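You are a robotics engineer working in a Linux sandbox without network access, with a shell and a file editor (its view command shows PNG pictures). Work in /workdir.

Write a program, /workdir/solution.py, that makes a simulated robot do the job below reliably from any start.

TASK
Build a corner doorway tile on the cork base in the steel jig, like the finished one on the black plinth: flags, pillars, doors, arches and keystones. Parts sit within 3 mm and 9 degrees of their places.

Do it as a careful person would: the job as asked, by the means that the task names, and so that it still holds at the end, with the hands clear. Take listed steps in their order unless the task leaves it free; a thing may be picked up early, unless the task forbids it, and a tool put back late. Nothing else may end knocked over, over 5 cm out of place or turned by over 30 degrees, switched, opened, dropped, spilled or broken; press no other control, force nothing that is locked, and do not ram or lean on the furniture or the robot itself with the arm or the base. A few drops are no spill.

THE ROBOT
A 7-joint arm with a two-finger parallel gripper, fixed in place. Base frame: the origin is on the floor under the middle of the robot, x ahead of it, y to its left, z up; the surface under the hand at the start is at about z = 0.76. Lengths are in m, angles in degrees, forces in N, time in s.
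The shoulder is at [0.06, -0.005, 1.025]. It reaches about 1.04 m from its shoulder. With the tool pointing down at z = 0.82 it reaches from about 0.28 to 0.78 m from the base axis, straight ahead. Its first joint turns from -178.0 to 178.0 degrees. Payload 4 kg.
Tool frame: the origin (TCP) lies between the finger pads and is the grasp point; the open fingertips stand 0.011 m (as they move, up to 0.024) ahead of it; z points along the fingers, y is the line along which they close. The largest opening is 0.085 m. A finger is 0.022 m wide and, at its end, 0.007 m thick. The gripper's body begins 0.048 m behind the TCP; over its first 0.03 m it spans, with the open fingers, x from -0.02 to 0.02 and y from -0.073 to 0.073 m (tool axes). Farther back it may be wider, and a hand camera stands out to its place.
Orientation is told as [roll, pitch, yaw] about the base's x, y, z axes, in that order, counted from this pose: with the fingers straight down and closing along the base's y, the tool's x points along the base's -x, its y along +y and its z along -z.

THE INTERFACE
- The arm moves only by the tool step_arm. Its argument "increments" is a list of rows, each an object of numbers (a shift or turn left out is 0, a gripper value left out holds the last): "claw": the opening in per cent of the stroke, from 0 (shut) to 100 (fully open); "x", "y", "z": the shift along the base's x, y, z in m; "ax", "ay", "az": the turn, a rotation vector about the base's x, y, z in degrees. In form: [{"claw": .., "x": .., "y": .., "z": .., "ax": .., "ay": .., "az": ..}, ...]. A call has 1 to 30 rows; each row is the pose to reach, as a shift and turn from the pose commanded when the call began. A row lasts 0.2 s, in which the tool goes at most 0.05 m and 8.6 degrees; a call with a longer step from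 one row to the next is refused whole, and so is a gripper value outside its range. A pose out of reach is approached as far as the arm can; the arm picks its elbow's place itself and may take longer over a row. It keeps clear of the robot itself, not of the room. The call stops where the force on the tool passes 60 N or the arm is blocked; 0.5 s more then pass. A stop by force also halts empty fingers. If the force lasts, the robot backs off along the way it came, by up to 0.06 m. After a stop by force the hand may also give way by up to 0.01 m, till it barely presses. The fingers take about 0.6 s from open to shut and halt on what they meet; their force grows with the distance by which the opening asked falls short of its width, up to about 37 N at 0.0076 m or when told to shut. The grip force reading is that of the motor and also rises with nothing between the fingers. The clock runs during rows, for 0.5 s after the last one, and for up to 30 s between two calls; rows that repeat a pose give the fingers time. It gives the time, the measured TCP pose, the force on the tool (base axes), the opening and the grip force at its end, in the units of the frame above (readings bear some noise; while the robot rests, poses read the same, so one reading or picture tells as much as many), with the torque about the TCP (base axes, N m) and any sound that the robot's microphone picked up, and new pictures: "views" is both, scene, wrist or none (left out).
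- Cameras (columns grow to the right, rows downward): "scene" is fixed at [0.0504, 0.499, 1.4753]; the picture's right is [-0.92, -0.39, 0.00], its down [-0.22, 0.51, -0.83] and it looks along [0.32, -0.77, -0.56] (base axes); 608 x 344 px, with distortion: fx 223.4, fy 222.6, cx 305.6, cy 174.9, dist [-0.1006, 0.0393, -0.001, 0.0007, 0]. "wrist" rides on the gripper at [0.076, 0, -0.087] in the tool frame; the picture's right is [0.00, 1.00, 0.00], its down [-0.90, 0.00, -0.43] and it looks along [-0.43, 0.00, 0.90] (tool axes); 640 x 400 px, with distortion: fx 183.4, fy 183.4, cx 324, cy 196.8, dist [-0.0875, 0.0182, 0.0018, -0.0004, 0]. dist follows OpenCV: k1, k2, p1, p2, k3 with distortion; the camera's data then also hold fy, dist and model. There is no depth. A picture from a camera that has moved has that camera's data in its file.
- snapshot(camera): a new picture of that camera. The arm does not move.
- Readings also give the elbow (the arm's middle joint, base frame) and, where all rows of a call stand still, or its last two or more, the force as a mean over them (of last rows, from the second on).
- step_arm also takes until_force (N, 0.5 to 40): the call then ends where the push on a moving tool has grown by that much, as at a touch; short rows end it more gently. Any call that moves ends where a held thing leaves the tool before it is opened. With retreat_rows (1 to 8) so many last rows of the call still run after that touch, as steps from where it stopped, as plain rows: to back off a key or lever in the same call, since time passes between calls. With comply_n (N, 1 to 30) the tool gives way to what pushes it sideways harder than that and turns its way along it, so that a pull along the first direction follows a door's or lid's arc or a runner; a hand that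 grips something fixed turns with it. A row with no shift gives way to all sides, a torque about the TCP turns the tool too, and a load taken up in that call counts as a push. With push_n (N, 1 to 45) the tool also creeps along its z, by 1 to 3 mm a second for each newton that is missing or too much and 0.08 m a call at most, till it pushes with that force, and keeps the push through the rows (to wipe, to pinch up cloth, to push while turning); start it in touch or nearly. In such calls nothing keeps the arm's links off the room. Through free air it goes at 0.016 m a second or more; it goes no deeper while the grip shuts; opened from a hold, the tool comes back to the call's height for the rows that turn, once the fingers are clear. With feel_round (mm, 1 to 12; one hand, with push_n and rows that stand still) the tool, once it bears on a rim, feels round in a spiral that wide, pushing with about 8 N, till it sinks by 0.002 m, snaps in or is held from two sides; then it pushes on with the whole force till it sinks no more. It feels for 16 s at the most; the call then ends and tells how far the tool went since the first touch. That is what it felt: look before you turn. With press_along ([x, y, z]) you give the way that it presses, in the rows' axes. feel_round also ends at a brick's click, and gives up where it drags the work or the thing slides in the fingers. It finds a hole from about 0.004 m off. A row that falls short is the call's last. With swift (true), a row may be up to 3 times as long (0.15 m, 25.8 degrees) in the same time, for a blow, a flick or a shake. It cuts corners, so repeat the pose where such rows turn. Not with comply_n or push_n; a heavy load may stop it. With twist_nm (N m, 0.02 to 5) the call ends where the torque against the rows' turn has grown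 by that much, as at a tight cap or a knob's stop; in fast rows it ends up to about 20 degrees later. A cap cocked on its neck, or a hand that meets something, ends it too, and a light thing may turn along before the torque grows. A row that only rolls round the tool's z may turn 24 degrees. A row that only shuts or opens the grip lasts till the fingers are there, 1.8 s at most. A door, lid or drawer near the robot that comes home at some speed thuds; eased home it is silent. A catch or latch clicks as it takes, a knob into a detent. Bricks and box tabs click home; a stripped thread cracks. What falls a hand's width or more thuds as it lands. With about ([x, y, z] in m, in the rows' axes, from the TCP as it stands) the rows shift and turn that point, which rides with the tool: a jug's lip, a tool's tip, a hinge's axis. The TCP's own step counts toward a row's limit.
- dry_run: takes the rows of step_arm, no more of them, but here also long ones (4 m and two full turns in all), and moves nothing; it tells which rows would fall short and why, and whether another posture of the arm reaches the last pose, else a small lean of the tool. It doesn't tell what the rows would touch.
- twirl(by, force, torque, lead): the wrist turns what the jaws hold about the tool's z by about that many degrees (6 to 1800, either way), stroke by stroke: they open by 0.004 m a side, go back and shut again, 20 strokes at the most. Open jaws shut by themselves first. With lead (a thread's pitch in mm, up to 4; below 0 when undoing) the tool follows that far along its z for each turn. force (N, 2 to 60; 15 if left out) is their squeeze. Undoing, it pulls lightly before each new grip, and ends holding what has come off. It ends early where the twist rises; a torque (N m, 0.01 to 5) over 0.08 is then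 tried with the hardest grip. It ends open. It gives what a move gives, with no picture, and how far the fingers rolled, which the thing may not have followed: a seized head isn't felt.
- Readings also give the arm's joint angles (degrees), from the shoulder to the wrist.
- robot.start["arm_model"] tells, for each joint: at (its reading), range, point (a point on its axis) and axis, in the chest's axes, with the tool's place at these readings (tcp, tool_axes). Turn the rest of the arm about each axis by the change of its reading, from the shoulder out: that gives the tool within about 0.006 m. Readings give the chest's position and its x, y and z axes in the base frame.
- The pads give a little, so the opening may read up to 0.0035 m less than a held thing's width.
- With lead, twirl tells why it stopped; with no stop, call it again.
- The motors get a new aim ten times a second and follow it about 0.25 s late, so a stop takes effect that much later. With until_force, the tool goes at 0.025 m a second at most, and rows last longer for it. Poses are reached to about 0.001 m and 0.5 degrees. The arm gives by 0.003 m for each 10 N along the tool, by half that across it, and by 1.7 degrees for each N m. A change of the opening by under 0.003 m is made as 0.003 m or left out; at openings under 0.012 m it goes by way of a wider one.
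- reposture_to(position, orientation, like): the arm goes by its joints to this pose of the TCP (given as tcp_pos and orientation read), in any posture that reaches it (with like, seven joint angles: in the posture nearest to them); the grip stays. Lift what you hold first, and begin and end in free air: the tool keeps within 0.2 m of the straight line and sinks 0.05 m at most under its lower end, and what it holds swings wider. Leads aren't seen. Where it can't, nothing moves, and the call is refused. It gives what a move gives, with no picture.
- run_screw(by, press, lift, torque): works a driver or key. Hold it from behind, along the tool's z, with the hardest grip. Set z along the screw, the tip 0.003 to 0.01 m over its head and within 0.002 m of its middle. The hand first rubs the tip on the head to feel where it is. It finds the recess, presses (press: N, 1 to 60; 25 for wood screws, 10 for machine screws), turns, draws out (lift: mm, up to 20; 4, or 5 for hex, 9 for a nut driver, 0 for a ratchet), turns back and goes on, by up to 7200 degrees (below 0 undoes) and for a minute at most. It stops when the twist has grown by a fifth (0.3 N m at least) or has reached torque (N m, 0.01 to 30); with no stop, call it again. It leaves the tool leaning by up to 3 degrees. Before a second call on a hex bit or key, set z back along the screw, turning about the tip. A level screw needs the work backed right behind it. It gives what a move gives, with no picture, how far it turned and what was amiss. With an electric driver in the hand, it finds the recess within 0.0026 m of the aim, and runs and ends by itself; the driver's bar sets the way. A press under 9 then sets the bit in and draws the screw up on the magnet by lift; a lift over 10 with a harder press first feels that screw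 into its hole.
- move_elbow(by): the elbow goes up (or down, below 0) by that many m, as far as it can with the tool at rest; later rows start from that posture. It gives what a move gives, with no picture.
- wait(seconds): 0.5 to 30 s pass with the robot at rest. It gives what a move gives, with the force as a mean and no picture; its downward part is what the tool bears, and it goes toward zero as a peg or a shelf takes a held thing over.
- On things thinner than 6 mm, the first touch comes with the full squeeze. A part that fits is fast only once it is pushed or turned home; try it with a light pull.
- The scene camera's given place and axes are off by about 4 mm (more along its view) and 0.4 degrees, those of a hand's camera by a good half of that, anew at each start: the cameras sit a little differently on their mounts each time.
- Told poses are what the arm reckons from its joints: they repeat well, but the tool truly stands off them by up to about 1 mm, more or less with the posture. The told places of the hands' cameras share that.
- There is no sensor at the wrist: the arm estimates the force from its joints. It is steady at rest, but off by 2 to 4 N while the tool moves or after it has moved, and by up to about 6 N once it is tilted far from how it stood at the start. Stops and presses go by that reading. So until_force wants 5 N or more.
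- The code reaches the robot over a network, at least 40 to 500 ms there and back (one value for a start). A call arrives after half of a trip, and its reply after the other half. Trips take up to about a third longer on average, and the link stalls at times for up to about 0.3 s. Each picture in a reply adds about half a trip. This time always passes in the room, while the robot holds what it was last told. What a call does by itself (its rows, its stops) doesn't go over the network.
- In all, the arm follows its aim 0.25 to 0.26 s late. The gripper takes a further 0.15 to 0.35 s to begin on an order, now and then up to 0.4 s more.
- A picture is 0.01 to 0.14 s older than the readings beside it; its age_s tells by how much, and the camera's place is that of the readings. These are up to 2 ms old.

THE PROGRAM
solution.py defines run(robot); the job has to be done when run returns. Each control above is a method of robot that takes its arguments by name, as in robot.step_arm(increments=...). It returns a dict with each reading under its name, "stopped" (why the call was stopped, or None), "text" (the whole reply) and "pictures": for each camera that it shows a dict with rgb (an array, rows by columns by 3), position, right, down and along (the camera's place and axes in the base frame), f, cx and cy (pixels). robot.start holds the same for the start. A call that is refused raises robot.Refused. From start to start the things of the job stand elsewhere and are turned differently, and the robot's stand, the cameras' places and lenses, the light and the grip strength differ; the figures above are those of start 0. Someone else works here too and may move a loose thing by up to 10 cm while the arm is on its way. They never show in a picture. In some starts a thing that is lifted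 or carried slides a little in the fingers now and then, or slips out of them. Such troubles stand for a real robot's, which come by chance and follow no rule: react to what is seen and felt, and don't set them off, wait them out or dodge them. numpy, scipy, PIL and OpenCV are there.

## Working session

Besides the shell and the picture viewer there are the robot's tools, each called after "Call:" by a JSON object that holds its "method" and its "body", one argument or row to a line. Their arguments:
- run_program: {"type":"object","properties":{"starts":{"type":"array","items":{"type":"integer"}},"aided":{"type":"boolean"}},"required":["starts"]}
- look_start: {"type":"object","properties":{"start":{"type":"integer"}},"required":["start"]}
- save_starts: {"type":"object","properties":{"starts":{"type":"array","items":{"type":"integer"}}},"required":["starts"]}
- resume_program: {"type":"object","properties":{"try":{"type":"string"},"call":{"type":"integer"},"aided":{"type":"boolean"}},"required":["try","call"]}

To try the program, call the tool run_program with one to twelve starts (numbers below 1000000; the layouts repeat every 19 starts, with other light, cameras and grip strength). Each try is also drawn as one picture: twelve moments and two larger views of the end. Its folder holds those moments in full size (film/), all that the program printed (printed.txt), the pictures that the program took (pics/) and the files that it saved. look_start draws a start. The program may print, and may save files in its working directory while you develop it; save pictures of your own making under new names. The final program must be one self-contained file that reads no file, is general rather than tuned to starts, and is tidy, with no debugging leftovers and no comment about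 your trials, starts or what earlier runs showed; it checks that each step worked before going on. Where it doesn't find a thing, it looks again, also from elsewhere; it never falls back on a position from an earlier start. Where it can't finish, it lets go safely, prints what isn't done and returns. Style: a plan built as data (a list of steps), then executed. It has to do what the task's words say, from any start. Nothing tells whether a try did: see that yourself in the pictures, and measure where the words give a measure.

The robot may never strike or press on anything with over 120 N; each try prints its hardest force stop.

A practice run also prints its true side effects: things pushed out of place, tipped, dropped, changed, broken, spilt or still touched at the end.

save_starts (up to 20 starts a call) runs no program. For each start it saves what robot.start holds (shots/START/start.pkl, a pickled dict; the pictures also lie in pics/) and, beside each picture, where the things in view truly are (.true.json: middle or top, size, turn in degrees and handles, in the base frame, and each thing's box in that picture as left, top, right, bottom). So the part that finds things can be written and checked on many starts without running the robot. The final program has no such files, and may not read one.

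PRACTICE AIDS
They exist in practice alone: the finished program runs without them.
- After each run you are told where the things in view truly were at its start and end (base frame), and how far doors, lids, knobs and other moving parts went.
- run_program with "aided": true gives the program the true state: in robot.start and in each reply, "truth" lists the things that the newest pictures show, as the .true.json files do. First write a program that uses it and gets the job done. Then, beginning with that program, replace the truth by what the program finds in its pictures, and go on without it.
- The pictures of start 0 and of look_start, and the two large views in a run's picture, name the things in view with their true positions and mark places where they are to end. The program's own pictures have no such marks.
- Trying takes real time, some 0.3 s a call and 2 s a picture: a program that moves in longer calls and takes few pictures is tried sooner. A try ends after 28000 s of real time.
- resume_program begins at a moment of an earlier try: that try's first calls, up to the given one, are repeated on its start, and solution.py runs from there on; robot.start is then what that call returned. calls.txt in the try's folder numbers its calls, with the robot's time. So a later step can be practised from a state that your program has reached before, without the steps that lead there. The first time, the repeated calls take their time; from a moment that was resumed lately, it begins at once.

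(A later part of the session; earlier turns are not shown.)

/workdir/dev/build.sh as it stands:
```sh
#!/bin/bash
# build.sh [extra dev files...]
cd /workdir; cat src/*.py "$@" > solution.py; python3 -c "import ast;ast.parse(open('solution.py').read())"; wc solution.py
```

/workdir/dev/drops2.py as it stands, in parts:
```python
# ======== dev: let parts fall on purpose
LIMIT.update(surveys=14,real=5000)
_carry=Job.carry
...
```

Call:
{"method": "run_program", "body": {
  "starts": [392,393,394,395,396,397,398,399,400,401,402,403],
  "aided": true
}}

```text
start 392: the program ran to its end; ended at 718 s after 451 calls; force stops 0; side effects: none; picture: runs/024_start392/film.png
truly, at the start (base frame, m): holed floor flag middle [0.215, -0.271, 0.764], turned 155.0 degrees; holed floor flag middle [0.306, -0.188, 0.764], turned -94.0 degrees; holed floor flag middle [0.428, -0.081, 0.764], turned -9.0 degrees; plain floor flag middle [0.546, -0.229, 0.764], turned -3.0 degrees; corner pillar middle [0.271, -0.252, 0.798], turned 149.0 degrees; door jamb middle [0.2, -0.463, 0.788], turned -70.0 degrees; door jamb middle [0.397, -0.143, 0.788], turned 75.0 degrees; plank door middle [0.262, -0.411, 0.795], turned -147.0 degrees; plank door middle [0.239, -0.376, 0.795], turned -147.0 degrees; stone arch middle [0.322, -0.345, 0.774], turned 170.0 degrees; stone arch middle [0.474, -0.029, 0.774], turned 137.0 degrees; ochre keystone middle [0.548, -0.12, 0.768], turned -64.0 degrees; ochre keystone middle [0.63, -0.17, 0.768], turned -41.0 degrees; slotted parts holder middle [0.251, -0.393, 0.769], turned -147.0 degrees; steel tile jig middle [0.421, -0.251, 0.777], turned -135.0 degrees; rough plaster cast middle [0.502, -0.361, 0.766],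 turned -135.0 degrees
truly, at the end (base frame, m): holed floor flag middle [0.448, -0.251, 0.776], turned -135.0 degrees; holed floor flag middle [0.42, -0.278, 0.776], turned 135.0 degrees; holed floor flag middle [0.421, -0.224, 0.776], turned -45.0 degrees; plain floor flag middle [0.394, -0.251, 0.776], turned -135.0 degrees; corner pillar middle [0.462, -0.251, 0.819], turned -135.0 degrees; door jamb middle [0.421, -0.211, 0.809], turned 135.0 degrees; door jamb middle [0.421, -0.291, 0.809], turned -137.0 degrees; plank door middle [0.441, -0.23, 0.811], turned -45.0 degrees; plank door middle [0.442, -0.271, 0.811], turned -135.0 degrees; stone arch middle [0.436, -0.277, 0.843], turned -135.0 degrees; stone arch middle [0.435, -0.225, 0.843], turned 135.0 degrees; ochre keystone middle [0.441, -0.23, 0.853], turned -45.0 degrees; ochre keystone middle [0.442, -0.271, 0.853], turned 45.0 degrees; steel tile jig middle [0.421, -0.251, 0.777], turned -135.0 degrees; rough plaster cast middle [0.502, -0.361, 0.766], turned -135.0 degrees; slotted parts holder middle [0.251, -0.393, 0.769], turned -148.0 degrees
[451] The tile is built.
calls 451 sim 718s real 1394s cpu 135s feels 3
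TRUTH all seated | peak force 8

start 393: the program ran to its end; ended at 907 s after 433 calls; force stops 0; side effects: none; picture: runs/024_start393/film.png
truly, at the start (base frame, m): holed floor flag middle [0.355, -0.527, 0.764], turned 88.0 degrees; holed floor flag middle [0.338, -0.788, 0.764], turned 71.0 degrees; holed floor flag middle [0.224, -0.547, 0.764], turned -56.0 degrees; plain floor flag middle [0.377, -0.616, 0.764], turned -58.0 degrees; corner pillar middle [0.138, -0.578, 0.798], turned -58.0 degrees; door jamb middle [0.362, -0.703, 0.788], turned 145.0 degrees; door jamb middle [0.086, -0.522, 0.788], turned -101.0 degrees; plank door middle [0.073, -0.632, 0.795], turned -169.0 degrees; plank door middle [0.065, -0.59, 0.795], turned -169.0 degrees; stone arch middle [0.285, -0.543, 0.774], turned -87.0 degrees; stone arch middle [-0.011, -0.535, 0.774], turned -99.0 degrees; ochre keystone middle [0.065, -0.707, 0.768], turned 126.0 degrees; ochre keystone middle [0.432, -0.539, 0.768], turned 167.0 degrees; finished sample tile middle [0.525, -0.655, 0.818], turned 180.0 degrees
truly, at the end (base frame, m): holed floor flag middle [0.201, -0.695, 0.776], turned 89.0 degrees; holed floor flag middle [0.239, -0.694, 0.776], turned 180.0 degrees; holed floor flag middle [0.239, -0.656, 0.776], turned -90.0 degrees; plain floor flag middle [0.201, -0.656, 0.776], turned -180.0 degrees; corner pillar middle [0.248, -0.704, 0.819], turned 180.0 degrees; door jamb middle [0.191, -0.704, 0.809], turned 180.0 degrees; door jamb middle [0.249, -0.647, 0.809], turned 90.0 degrees; plank door middle [0.248, -0.675, 0.811], turned -90.0 degrees; stone arch middle [0.248, -0.667, 0.843], turned 90.0 degrees; stone arch middle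 [0.212, -0.704, 0.843], turned -180.0 degrees; ochre keystone middle [0.22, -0.704, 0.853], turned 180.0 degrees; ochre keystone middle [0.248, -0.675, 0.853], turned 91.0 degrees; steel tile jig middle [0.22, -0.675, 0.777], turned 180.0 degrees; slotted parts holder middle [0.069, -0.611, 0.769], turned -170.0 degrees; rough plaster cast middle [0.2, -0.81, 0.766], turned 180.0 degrees; stirring rod middle [0.125, -0.865, 0.763], turned -90.0 degrees
[88] regrasp first jamb flag
[433] The tile is built.
calls 433 sim 907s real 1568s cpu 107s feels 6
TRUTH all seated | peak force 9

start 394: the program ran to its end; ended at 804 s after 450 calls; force stops 0; side effects: none; picture: runs/024_start394/film.png
truly, at the start (base frame, m): holed floor flag middle [0.44, -0.659, 0.764], turned 74.0 degrees; holed floor flag middle [0.427, -0.448, 0.764], turned 171.0 degrees; holed floor flag middle [0.349, -0.413, 0.764], turned 56.0 degrees; plain floor flag middle [0.346, -0.511, 0.764], turned -7.0 degrees; corner pillar middle [0.321, -0.594, 0.798], turned -81.0 degrees; door jamb middle [0.201, -0.361, 0.788], turned -36.0 degrees; door jamb middle [0.178, -0.411, 0.788], turned -3.0 degrees; plank door middle [-0.044, -0.543, 0.795], turned -159.0 degrees; plank door middle [-0.058, -0.504, 0.795], turned -159.0 degrees; stone arch middle [0.053, -0.469, 0.774], turned -1.0 degrees; stone arch middle [-0.047, -0.388, 0.774], turned 14.0 degrees; ochre keystone middle [0.231, -0.42, 0.768], turned 24.0 degrees; ochre keystone middle [0.504, -0.404, 0.768], turned 86.0 degrees; steel tile jig middle [0.22, -0.525, 0.777], turned 180.0 degrees; slotted parts holder middle [-0.051, -0.524, 0.769], turned -159.0 degrees; rough plaster cast middle [0.2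, -0.66, 0.766], turned 180.0 degrees
truly, at the end (base frame, m): holed floor flag middle [0.239, -0.544, 0.776], turned 180.0 degrees; holed floor flag middle [0.239, -0.506, 0.776], turned -90.0 degrees; holed floor flag middle [0.2, -0.544, 0.776], turned 90.0 degrees; plain floor flag middle [0.2, -0.506, 0.776], turned -180.0 degrees; corner pillar middle [0.248, -0.554, 0.819], turned 180.0 degrees; door jamb middle [0.248, -0.497, 0.809], turned 90.0 degrees; door jamb middle [0.191, -0.554, 0.809], turned 180.0 degrees; plank door middle [0.248, -0.525, 0.811], turned -90.0 degrees; stone arch middle [0.211, -0.554, 0.843], turned 180.0 degrees; stone arch middle [0.248, -0.518, 0.843], turned 90.0 degrees; ochre keystone middle [0.248, -0.526, 0.853], turned 90.0 degrees; ochre keystone middle [0.219, -0.554, 0.853], turned 179.0 degrees; steel tile jig middle [0.22, -0.525, 0.777], turned 180.0 degrees; rough plaster cast middle [0.2, -0.66, 0.766], turned 180.0 degrees; slotted parts holder middle [-0.051, -0.524, 0.769], turned -159.0 degrees; stirring rod middle [0.125, -0.715, 0.763], turned -90.0 degrees
[223] regrasp first jamb
[450] The tile is built.
calls 450 sim 804s real 1474s cpu 152s feels 0
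TRUTH all seated | peak force 5

start 395: the program ran to its end; ended at 692 s after 418 calls; force stops 0; side effects: none; picture: runs/024_start395/film.png
truly, at the start (base frame, m): holed floor flag middle [0.505, -0.21, 0.764], turned 98.0 degrees; holed floor flag middle [0.419, -0.297, 0.764], turned 66.0 degrees; holed floor flag middle [0.715, -0.256, 0.764], turned -35.0 degrees; plain floor flag middle [0.557, -0.113, 0.764], turned -15.0 degrees; corner pillar middle [0.582, -0.254, 0.798], turned -73.0 degrees; door jamb middle [0.605, -0.217, 0.788], turned 49.0 degrees; door jamb middle [0.356, -0.363, 0.788], turned 6.0 degrees; plank door middle [0.329, -0.511, 0.795], turned -116.0 degrees; plank door middle [0.291, -0.492, 0.795], turned -116.0 degrees; stone arch middle [0.33, -0.415, 0.774], turned -40.0 degrees; stone arch middle [0.434, -0.503, 0.774], turned 27.0 degrees; ochre keystone middle [0.463, -0.441, 0.768], turned -77.0 degrees; ochre keystone middle [0.666, -0.288, 0.768], turned -135.0 degrees; finished sample tile middle [0.728, -0.127, 0.818], turned -135.0 degrees
truly, at the end (base frame, m): holed floor flag middle [0.526, -0.33, 0.776], turned -46.0 degrees; holed floor flag middle [0.527, -0.384, 0.776], turned 135.0 degrees; holed floor flag middle [0.554, -0.357, 0.776], turned -134.0 degrees; plain floor flag middle [0.5, -0.357, 0.776], turned -135.0 degrees; corner pillar middle [0.567, -0.357, 0.819], turned -135.0 degrees; door jamb middle [0.526, -0.397, 0.809], turned -135.0 degrees; door jamb middle [0.527, -0.317, 0.809], turned 135.0 degrees; plank door middle [0.546, -0.378, 0.811], turned -135.0 degrees; plank door middle [0.547, -0.336, 0.811], turned -45.0 degrees; stone arch middle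 [0.541, -0.331, 0.843], turned 135.0 degrees; stone arch middle [0.541, -0.383, 0.843], turned -135.0 degrees; ochre keystone middle [0.547, -0.336, 0.853], turned -46.0 degrees; ochre keystone middle [0.547, -0.377, 0.853], turned -135.0 degrees; steel tile jig middle [0.527, -0.357, 0.777], turned -135.0 degrees; rough plaster cast middle [0.608, -0.467, 0.766], turned -135.0 degrees; slotted parts holder middle [0.31, -0.501, 0.769], turned -116.0 degrees
[418] The tile is built.
calls 418 sim 692s real 1401s cpu 162s feels 1
TRUTH all seated | peak force 7

start 396: the program ran to its end; ended at 981 s after 493 calls; force stops 0; side effects: none; picture: runs/024_start396/film.png
truly, at the start (base frame, m): holed floor flag middle [0.236, -0.418, 0.764], turned -4.0 degrees; holed floor flag middle [0.377, -0.661, 0.764], turned -118.0 degrees; holed floor flag middle [0.471, -0.657, 0.764], turned 69.0 degrees; plain floor flag middle [0.394, -0.417, 0.764], turned -26.0 degrees; corner pillar middle [0.126, -0.469, 0.798], turned -109.0 degrees; door jamb middle [-0.115, -0.44, 0.788], turned 53.0 degrees; door jamb middle [0.076, -0.649, 0.788], turned -40.0 degrees; plank door middle [-0.058, -0.581, 0.795], turned -170.0 degrees; plank door middle [-0.065, -0.54, 0.795], turned -170.0 degrees; stone arch middle [0.341, -0.483, 0.774], turned -148.0 degrees; stone arch middle [0.056, -0.466, 0.774], turned -144.0 degrees; ochre keystone middle [0.42, -0.604, 0.768], turned 122.0 degrees; ochre keystone middle [0.467, -0.41, 0.768], turned 8.0 degrees; slotted parts holder middle [-0.061, -0.56, 0.769], turned -170.0 degrees
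truly, at the end (base frame, m): holed floor flag middle [0.201, -0.595, 0.776], turned 90.0 degrees; holed floor flag middle [0.239, -0.556, 0.776], turned -90.0 degrees; holed floor flag middle [0.239, -0.594, 0.776], turned 180.0 degrees; plain floor flag middle [0.201, -0.556, 0.776], turned 180.0 degrees; corner pillar middle [0.248, -0.604, 0.819], turned 180.0 degrees; door jamb middle [0.248, -0.547, 0.809], turned 90.0 degrees; door jamb middle [0.191, -0.604, 0.809], turned 180.0 degrees; stone arch middle [0.211, -0.604, 0.843], turned 179.0 degrees; stone arch middle [0.248, -0.568, 0.843], turned 90.0 degrees; ochre keystone middle [0.249, -0.576, 0.853], turned 90.0 degrees; ochre keystone middle [0.219, -0.604, 0.853], turned -1.0 degrees; steel tile jig middle [0.22, -0.575, 0.777], turned 180.0 degrees; rough plaster cast middle [0.2, -0.71, 0.766], turned 180.0 degrees; stirring rod middle [0.125, -0.765, 0.763], turned -90.0 degrees; slotted parts holder middle [-0.061, -0.56, 0.769], turned -170.0 degrees; finished sample tile middle [0.525, -0.555, 0.818], turned 180.0 degrees
[79] inner flag: a loose part has moved
[493] The tile is built.
calls 493 sim 980s real 1665s cpu 158s feels 3
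TRUTH all seated | peak force 10

start 397: the program ran to its end; ended at 651 s after 397 calls; force stops 0; side effects: none; picture: runs/024_start397/film.png
truly, at the start (base frame, m): holed floor flag middle [0.407, -0.36, 0.764], turned -29.0 degrees; holed floor flag middle [0.443, -0.604, 0.764], turned 70.0 degrees; holed floor flag middle [0.203, -0.34, 0.764], turned 77.0 degrees; plain floor flag middle [0.397, -0.457, 0.764], turned -87.0 degrees; corner pillar middle [0.008, -0.345, 0.798], turned -83.0 degrees; door jamb middle [0.406, -0.294, 0.788], turned 78.0 degrees; door jamb middle [0.423, -0.506, 0.788], turned 46.0 degrees; plank door middle [0.074, -0.489, 0.795], turned -176.0 degrees; plank door middle [0.071, -0.447, 0.795], turned -176.0 degrees; stone arch middle [0.164, -0.428, 0.774], turned -99.0 degrees; stone arch middle [-0.011, -0.41, 0.774], turned 15.0 degrees; ochre keystone middle [0.336, -0.339, 0.768], turned 56.0 degrees; ochre keystone middle [0.468, -0.409, 0.768], turned 29.0 degrees; slotted parts holder middle [0.072, -0.468, 0.769], turned -176.0 degrees; single doorway tile middle [-0.075, -0.58, 0.789], turned 180.0 degrees; grey floor tile middle [-0.16, -0.58, 0.764], turned -175.0 degrees
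truly, at the end (base frame, m): holed floor flag middle [0.289, -0.456, 0.776], turned -90.0 degrees; holed floor flag middle [0.289, -0.494, 0.776], turned 179.0 degrees; holed floor flag middle [0.251, -0.494, 0.776], turned 90.0 degrees; plain floor flag middle [0.25, -0.456, 0.776], turned 180.0 degrees; corner pillar middle [0.298, -0.504, 0.819], turned 179.0 degrees; door jamb middle [0.299, -0.447, 0.809], turned 90.0 degrees; door jamb middle [0.241, -0.504, 0.809], turned 180.0 degrees; plank door middle [0.269, -0.504, 0.811], turned 180.0 degrees; plank door middle [0.299, -0.476, 0.811], turned -90.0 degrees; stone arch middle [0.261, -0.504, 0.843], turned 180.0 degrees; stone arch middle [0.299, -0.467, 0.843], turned 89.0 degrees; ochre keystone middle [0.269, -0.503, 0.853], turned 0.0 degrees; ochre keystone middle [0.299, -0.476, 0.853], turned -90.0 degrees; steel tile jig middle [0.27, -0.475, 0.777], turned 180.0 degrees; slotted parts holder middle [0.072, -0.469, 0.769], turned -175.0 degrees; rough plaster cast middle [0.25, -0.61, 0.766], turned 180.0 degrees
[397] The tile is built.
calls 397 sim 651s real 1319s cpu 143s feels 1
TRUTH all seated | peak force 6

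start 398: the program ran to its end; ended at 771 s after 403 calls; force stops 0; side effects: none; picture: runs/024_start398/film.png
truly, at the start (base frame, m): holed floor flag middle [0.672, -0.185, 0.764], turned -41.0 degrees; holed floor flag middle [0.644, -0.072, 0.764], turned 93.0 degrees; holed floor flag middle [0.404, -0.313, 0.764], turned -112.0 degrees; plain floor flag middle [0.786, -0.13, 0.764], turned -62.0 degrees; corner pillar middle [0.326, -0.371, 0.798], turned 21.0 degrees; door jamb middle [0.26, -0.391, 0.788], turned 5.0 degrees; door jamb middle [0.646, -0.251, 0.788], turned -74.0 degrees; plank door middle [0.314, -0.272, 0.795], turned -127.0 degrees; plank door middle [0.28, -0.246, 0.795], turned -127.0 degrees; stone arch middle [0.219, -0.347, 0.774], turned 126.0 degrees; stone arch middle [0.384, -0.4, 0.774], turned 23.0 degrees; ochre keystone middle [0.527, -0.088, 0.768], turned -63.0 degrees; ochre keystone middle [0.584, -0.109, 0.768], turned 41.0 degrees; finished sample tile middle [0.728, 0.014, 0.818], turned -135.0 degrees
truly, at the end (base frame, m): holed floor flag middle [0.527, -0.189, 0.776], turned -44.0 degrees; holed floor flag middle [0.553, -0.216, 0.776], turned -135.0 degrees; holed floor flag middle [0.527, -0.243, 0.776], turned 135.0 degrees; plain floor flag middle [0.499, -0.216, 0.776], turned -135.0 degrees; corner pillar middle [0.567, -0.216, 0.819], turned -135.0 degrees; door jamb middle [0.527, -0.175, 0.809], turned 136.0 degrees; door jamb middle [0.527, -0.256, 0.809], turned -135.0 degrees; plank door middle [0.547, -0.236, 0.811], turned -135.0 degrees; plank door middle [0.548, -0.195, 0.811], turned -45.0 degrees; stone arch middle [0.542, -0.19, 0.843], turned 135.0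 degrees; stone arch middle [0.541, -0.242, 0.843], turned -135.0 degrees; ochre keystone middle [0.547, -0.196, 0.853], turned -45.0 degrees; ochre keystone middle [0.546, -0.236, 0.853], turned 44.0 degrees; steel tile jig middle [0.527, -0.216, 0.777], turned -135.0 degrees; slotted parts holder middle [0.297, -0.259, 0.769], turned -127.0 degrees; rough plaster cast middle [0.608, -0.325, 0.766], turned -135.0 degrees
[403] The tile is built.
calls 403 sim 770s real 1440s cpu 151s feels 1
TRUTH all seated | peak force 5

start 399: the program ran to its end; ended at 687 s after 384 calls; force stops 0; side effects: none; picture: runs/024_start399/film.png
truly, at the start (base frame, m): holed floor flag middle [0.737, -0.218, 0.764], turned -71.0 degrees; holed floor flag middle [0.372, -0.244, 0.764], turned 50.0 degrees; holed floor flag middle [0.651, -0.204, 0.764], turned -179.0 degrees; plain floor flag middle [0.445, -0.176, 0.764], turned -29.0 degrees; corner pillar middle [0.288, -0.418, 0.798], turned 59.0 degrees; door jamb middle [0.421, -0.369, 0.788], turned -46.0 degrees; door jamb middle [0.315, -0.385, 0.788], turned 18.0 degrees; plank door middle [0.38, -0.479, 0.795], turned -174.0 degrees; plank door middle [0.375, -0.437, 0.795], turned -174.0 degrees; stone arch middle [0.625, -0.089, 0.774], turned 121.0 degrees; stone arch middle [0.259, -0.355, 0.774], turned 82.0 degrees; ochre keystone middle [0.591, -0.175, 0.768], turned -66.0 degrees; ochre keystone middle [0.665, -0.317, 0.768], turned -60.0 degrees; slotted parts holder middle [0.378, -0.458, 0.769], turned -174.0 degrees; steel tile jig middle [0.527, -0.286, 0.777], turned -135.0 degrees; single doorway tile middle [0.357, -0.605, 0.789], turned -135.0 degrees
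truly, at the end (base frame, m): holed floor flag middle [0.554, -0.286, 0.776], turned -134.0 degrees; holed floor flag middle [0.527, -0.259, 0.776], turned -45.0 degrees; holed floor flag middle [0.527, -0.314, 0.776], turned 135.0 degrees; plain floor flag middle [0.5, -0.286, 0.776], turned -135.0 degrees; corner pillar middle [0.567, -0.286, 0.819], turned -135.0 degrees; door jamb middle [0.527, -0.326, 0.809], turned -135.0 degrees; door jamb middle [0.527, -0.246, 0.809], turned 136.0 degrees; plank door middle [0.547, -0.307, 0.811], turned -135.0 degrees; stone arch middle [0.541, -0.312, 0.843], turned -135.0 degrees; stone arch middle [0.542, -0.261, 0.843], turned 135.0 degrees; ochre keystone middle [0.547, -0.306, 0.853], turned -135.0 degrees; ochre keystone middle [0.547, -0.267, 0.853], turned 135.0 degrees; steel tile jig middle [0.527, -0.286, 0.777], turned -135.0 degrees; rough plaster cast middle [0.608, -0.396, 0.766], turned -135.0 degrees; slotted parts holder middle [0.378, -0.457, 0.769], turned -174.0 degrees; stirring rod middle [0.594, -0.488, 0.763], turned -45.0 degrees
[384] The tile is built.
calls 384 sim 687s real 1198s cpu 98s feels 0
TRUTH all seated | peak force 5

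start 400: the program ran to its end; ended at 737 s after 401 calls; force stops 0; side effects: none; picture: runs/024_start400/film.png
truly, at the start (base frame, m): holed floor flag middle [0.533, -0.145, 0.764], turned -102.0 degrees; holed floor flag middle [0.419, -0.241, 0.764], turned -73.0 degrees; holed floor flag middle [0.676, -0.164, 0.764], turned 103.0 degrees; plain floor flag middle [0.58, -0.022, 0.764], turned -27.0 degrees; corner pillar middle [0.47, -0.165, 0.798], turned 75.0 degrees; door jamb middle [0.294, -0.296, 0.788], turned -108.0 degrees; door jamb middle [0.308, -0.529, 0.788], turned -168.0 degrees; plank door middle [0.378, -0.427, 0.795], turned -137.0 degrees; plank door middle [0.349, -0.397, 0.795], turned -137.0 degrees; stone arch middle [0.439, -0.362, 0.774], turned 77.0 degrees; stone arch middle [0.219, -0.414, 0.774], turned 62.0 degrees; ochre keystone middle [0.574, -0.095, 0.768], turned -175.0 degrees; ochre keystone middle [0.356, -0.293, 0.768], turned 81.0 degrees; finished sample tile middle [0.728, -0.057, 0.818], turned -135.0 degrees
truly, at the end (base frame, m): holed floor flag middle [0.527, -0.26, 0.776], turned -46.0 degrees; holed floor flag middle [0.527, -0.314, 0.776], turned 134.0 degrees; holed floor flag middle [0.553, -0.286, 0.776], turned -135.0 degrees; plain floor flag middle [0.499, -0.286, 0.776], turned -135.0 degrees; corner pillar middle [0.567, -0.286, 0.819], turned -135.0 degrees; door jamb middle [0.527, -0.327, 0.809], turned -135.0 degrees; door jamb middle [0.526, -0.246, 0.809], turned 135.0 degrees; plank door middle [0.546, -0.307, 0.811], turned -135.0 degrees; plank door middle [0.546, -0.266, 0.811], turned -45.0 degrees; stone arch middle [0.541, -0.312, 0.843], turned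 -135.0 degrees; stone arch middle [0.54, -0.261, 0.843], turned 135.0 degrees; ochre keystone middle [0.546, -0.267, 0.853], turned 135.0 degrees; ochre keystone middle [0.547, -0.307, 0.853], turned 45.0 degrees; steel tile jig middle [0.527, -0.286, 0.777], turned -135.0 degrees; slotted parts holder middle [0.363, -0.412, 0.769], turned -137.0 degrees; rough plaster cast middle [0.608, -0.396, 0.766], turned -135.0 degrees
[401] The tile is built.
calls 401 sim 737s real 1319s cpu 103s feels 1
TRUTH all seated | peak force 9

start 401: the program ran to its end; ended at 753 s after 443 calls; force stops 0; side effects: none; picture: runs/024_start401/film.png
truly, at the start (base frame, m): holed floor flag middle [0.356, -0.612, 0.764], turned 57.0 degrees; holed floor flag middle [0.206, -0.648, 0.764], turned -4.0 degrees; holed floor flag middle [0.294, -0.479, 0.764], turned -90.0 degrees; plain floor flag middle [0.132, -0.408, 0.764], turned -107.0 degrees; corner pillar middle [-0.186, -0.417, 0.798], turned -101.0 degrees; door jamb middle [0.013, -0.539, 0.788], turned -44.0 degrees; door jamb middle [0.224, -0.527, 0.788], turned -150.0 degrees; plank door middle [-0.104, -0.505, 0.795], turned 172.0 degrees; plank door middle [-0.098, -0.464, 0.795], turned 172.0 degrees; stone arch middle [0.001, -0.398, 0.774], turned -46.0 degrees; stone arch middle [0.068, -0.392, 0.774], turned 116.0 degrees; ochre keystone middle [0.215, -0.588, 0.768], turned 110.0 degrees; ochre keystone middle [0.298, -0.552, 0.768], turned -63.0 degrees; slotted parts holder middle [-0.101, -0.484, 0.769], turned 172.0 degrees; steel tile jig middle [0.12, -0.525, 0.777], turned 180.0 degrees
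truly, at the end (base frame, m): holed floor flag middle [0.139, -0.544, 0.776], turned 179.0 degrees; holed floor flag middle [0.1, -0.544, 0.776], turned 90.0 degrees; holed floor flag middle [0.139, -0.506, 0.776], turned -90.0 degrees; plain floor flag middle [0.101, -0.506, 0.776], turned -180.0 degrees; corner pillar middle [0.148, -0.554, 0.819], turned 180.0 degrees; door jamb middle [0.148, -0.497, 0.809], turned 90.0 degrees; door jamb middle [0.091, -0.554, 0.809], turned 180.0 degrees; plank door middle [0.147, -0.525, 0.811], turned -90.0 degrees; stone arch middle [0.148, -0.517, 0.843], turned 90.0 degrees; stone arch middle [0.112, -0.554, 0.843], turned 180.0 degrees; ochre keystone middle [0.12, -0.553, 0.853], turned 180.0 degrees; ochre keystone middle [0.148, -0.525, 0.853], turned -90.0 degrees; steel tile jig middle [0.12, -0.525, 0.777], turned 180.0 degrees; rough plaster cast middle [0.1, -0.66, 0.766], turned 180.0 degrees; slotted parts holder middle [-0.101, -0.484, 0.769], turned 172.0 degrees; stirring rod middle [0.025, -0.715, 0.763], turned -90.0 degrees
[114] second jamb flag: the holed flag has just been moved
[443] The tile is built.
calls 443 sim 753s real 1489s cpu 170s feels 2
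TRUTH all seated | peak force 7

start 402: the program ran to its end; ended at 985 s after 477 calls; force stops 0; side effects: none; picture: runs/024_start402/film.png
truly, at the start (base frame, m): holed floor flag middle [0.556, -0.18, 0.764], turned 38.0 degrees; holed floor flag middle [0.464, -0.203, 0.764], turned -60.0 degrees; holed floor flag middle [0.299, -0.276, 0.764], turned -88.0 degrees; plain floor flag middle [0.606, -0.252, 0.764], turned -3.0 degrees; corner pillar middle [0.405, -0.16, 0.798], turned 176.0 degrees; door jamb middle [0.147, -0.41, 0.788], turned -73.0 degrees; door jamb middle [0.225, -0.288, 0.788], turned -95.0 degrees; plank door middle [0.228, -0.477, 0.795], turned -155.0 degrees; plank door middle [0.21, -0.439, 0.795], turned -155.0 degrees; stone arch middle [0.503, -0.083, 0.774], turned 19.0 degrees; stone arch middle [0.322, -0.399, 0.774], turned -126.0 degrees; ochre keystone middle [0.231, -0.366, 0.768], turned 165.0 degrees; ochre keystone middle [0.649, -0.209, 0.768], turned 130.0 degrees; finished sample tile middle [0.622, -0.092, 0.818], turned -135.0 degrees
truly, at the end (base frame, m): holed floor flag middle [0.448, -0.322, 0.776], turned -135.0 degrees; holed floor flag middle [0.421, -0.349, 0.776], turned 135.0 degrees; holed floor flag middle [0.421, -0.294, 0.776], turned -45.0 degrees; plain floor flag middle [0.394, -0.322, 0.776], turned -135.0 degrees; corner pillar middle [0.461, -0.322, 0.819], turned -134.0 degrees; door jamb middle [0.421, -0.282, 0.809], turned 134.0 degrees; door jamb middle [0.421, -0.362, 0.809], turned -136.0 degrees; plank door middle [0.44, -0.302, 0.811], turned -45.0 degrees; stone arch middle [0.435, -0.296, 0.843], turned 135.0 degrees; stone arch middle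 [0.435, -0.348, 0.843], turned -135.0 degrees; ochre keystone middle [0.441, -0.342, 0.853], turned -135.0 degrees; ochre keystone middle [0.441, -0.301, 0.853], turned 135.0 degrees; steel tile jig middle [0.421, -0.322, 0.777], turned -135.0 degrees; rough plaster cast middle [0.502, -0.431, 0.766], turned -135.0 degrees; slotted parts holder middle [0.219, -0.458, 0.769], turned -155.0 degrees; stirring rod middle [0.488, -0.523, 0.763], turned -45.0 degrees
[57] inner flag: the plain flag is not where it was
[477] The tile is built.
calls 477 sim 985s real 1603s cpu 132s feels 1
TRUTH all seated | peak force 13

start 403: the program ran to its end; ended at 784 s after 413 calls; force stops 0; side effects: none; picture: runs/024_start403/film.png
truly, at the start (base frame, m): holed floor flag middle [0.724, -0.259, 0.764], turned 5.0 degrees; holed floor flag middle [0.644, -0.203, 0.764], turned 178.0 degrees; holed floor flag middle [0.572, -0.166, 0.764], turned -5.0 degrees; plain floor flag middle [0.577, -0.081, 0.764], turned -119.0 degrees; corner pillar middle [0.499, -0.15, 0.798], turned 147.0 degrees; door jamb middle [0.315, -0.291, 0.788], turned 86.0 degrees; door jamb middle [0.284, -0.527, 0.788], turned -62.0 degrees; plank door middle [0.348, -0.452, 0.795], turned -110.0 degrees; plank door middle [0.309, -0.437, 0.795], turned -110.0 degrees; stone arch middle [0.215, -0.499, 0.774], turned 147.0 degrees; stone arch middle [0.245, -0.381, 0.774], turned -91.0 degrees; ochre keystone middle [0.386, -0.204, 0.768], turned -109.0 degrees; ochre keystone middle [0.642, -0.359, 0.768], turned 33.0 degrees; finished sample tile middle [0.693, -0.092, 0.818], turned -135.0 degrees; steel tile jig middle [0.492, -0.322, 0.777], turned -135.0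 degrees
truly, at the end (base frame, m): holed floor flag middle [0.492, -0.348, 0.776], turned 135.0 degrees; holed floor flag middle [0.492, -0.294, 0.776], turned -45.0 degrees; holed floor flag middle [0.519, -0.322, 0.776], turned -135.0 degrees; plain floor flag middle [0.465, -0.322, 0.776], turned -135.0 degrees; corner pillar middle [0.532, -0.322, 0.819], turned -136.0 degrees; door jamb middle [0.491, -0.362, 0.809], turned -134.0 degrees; door jamb middle [0.492, -0.281, 0.809], turned 135.0 degrees; plank door middle [0.511, -0.342, 0.811], turned -136.0 degrees; plank door middle [0.512, -0.301, 0.811], turned -45.0 degrees; stone arch middle [0.506, -0.296, 0.843], turned 135.0 degrees; stone arch middle [0.506, -0.348, 0.843], turned -135.0 degrees; ochre keystone middle [0.512, -0.302, 0.853], turned -45.0 degrees; ochre keystone middle [0.511, -0.342, 0.853], turned 44.0 degrees; steel tile jig middle [0.492, -0.322, 0.777], turned -135.0 degrees; slotted parts holder middle [0.328, -0.445, 0.769], turned -110.0 degrees; rough plaster cast middle [0.573, -0.431, 0.766], turned -135.0 degrees
[413] The tile is built.
calls 413 sim 784s real 1341s cpu 104s feels 1
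TRUTH all seated | peak force 10
```

```bash
cd /workdir && rm -rf src_bak5 && cp -r src src_bak5 && sed -i 's/LIMIT.update(surveys=14,real=5000)/LIMIT.update(surveys=12,real=4200)/' dev/drops2.py && dev/build.sh dev/harness.py dev/drops2.py; python3 -c "import runpy;runpy.run_path('solution.py')" && echo ok; rm -rf runs/00[2-9]_* runs/010_* runs/013_* runs/014_* runs/015_*
```

```text
  1948  10972 106841 solution.py
ok
```

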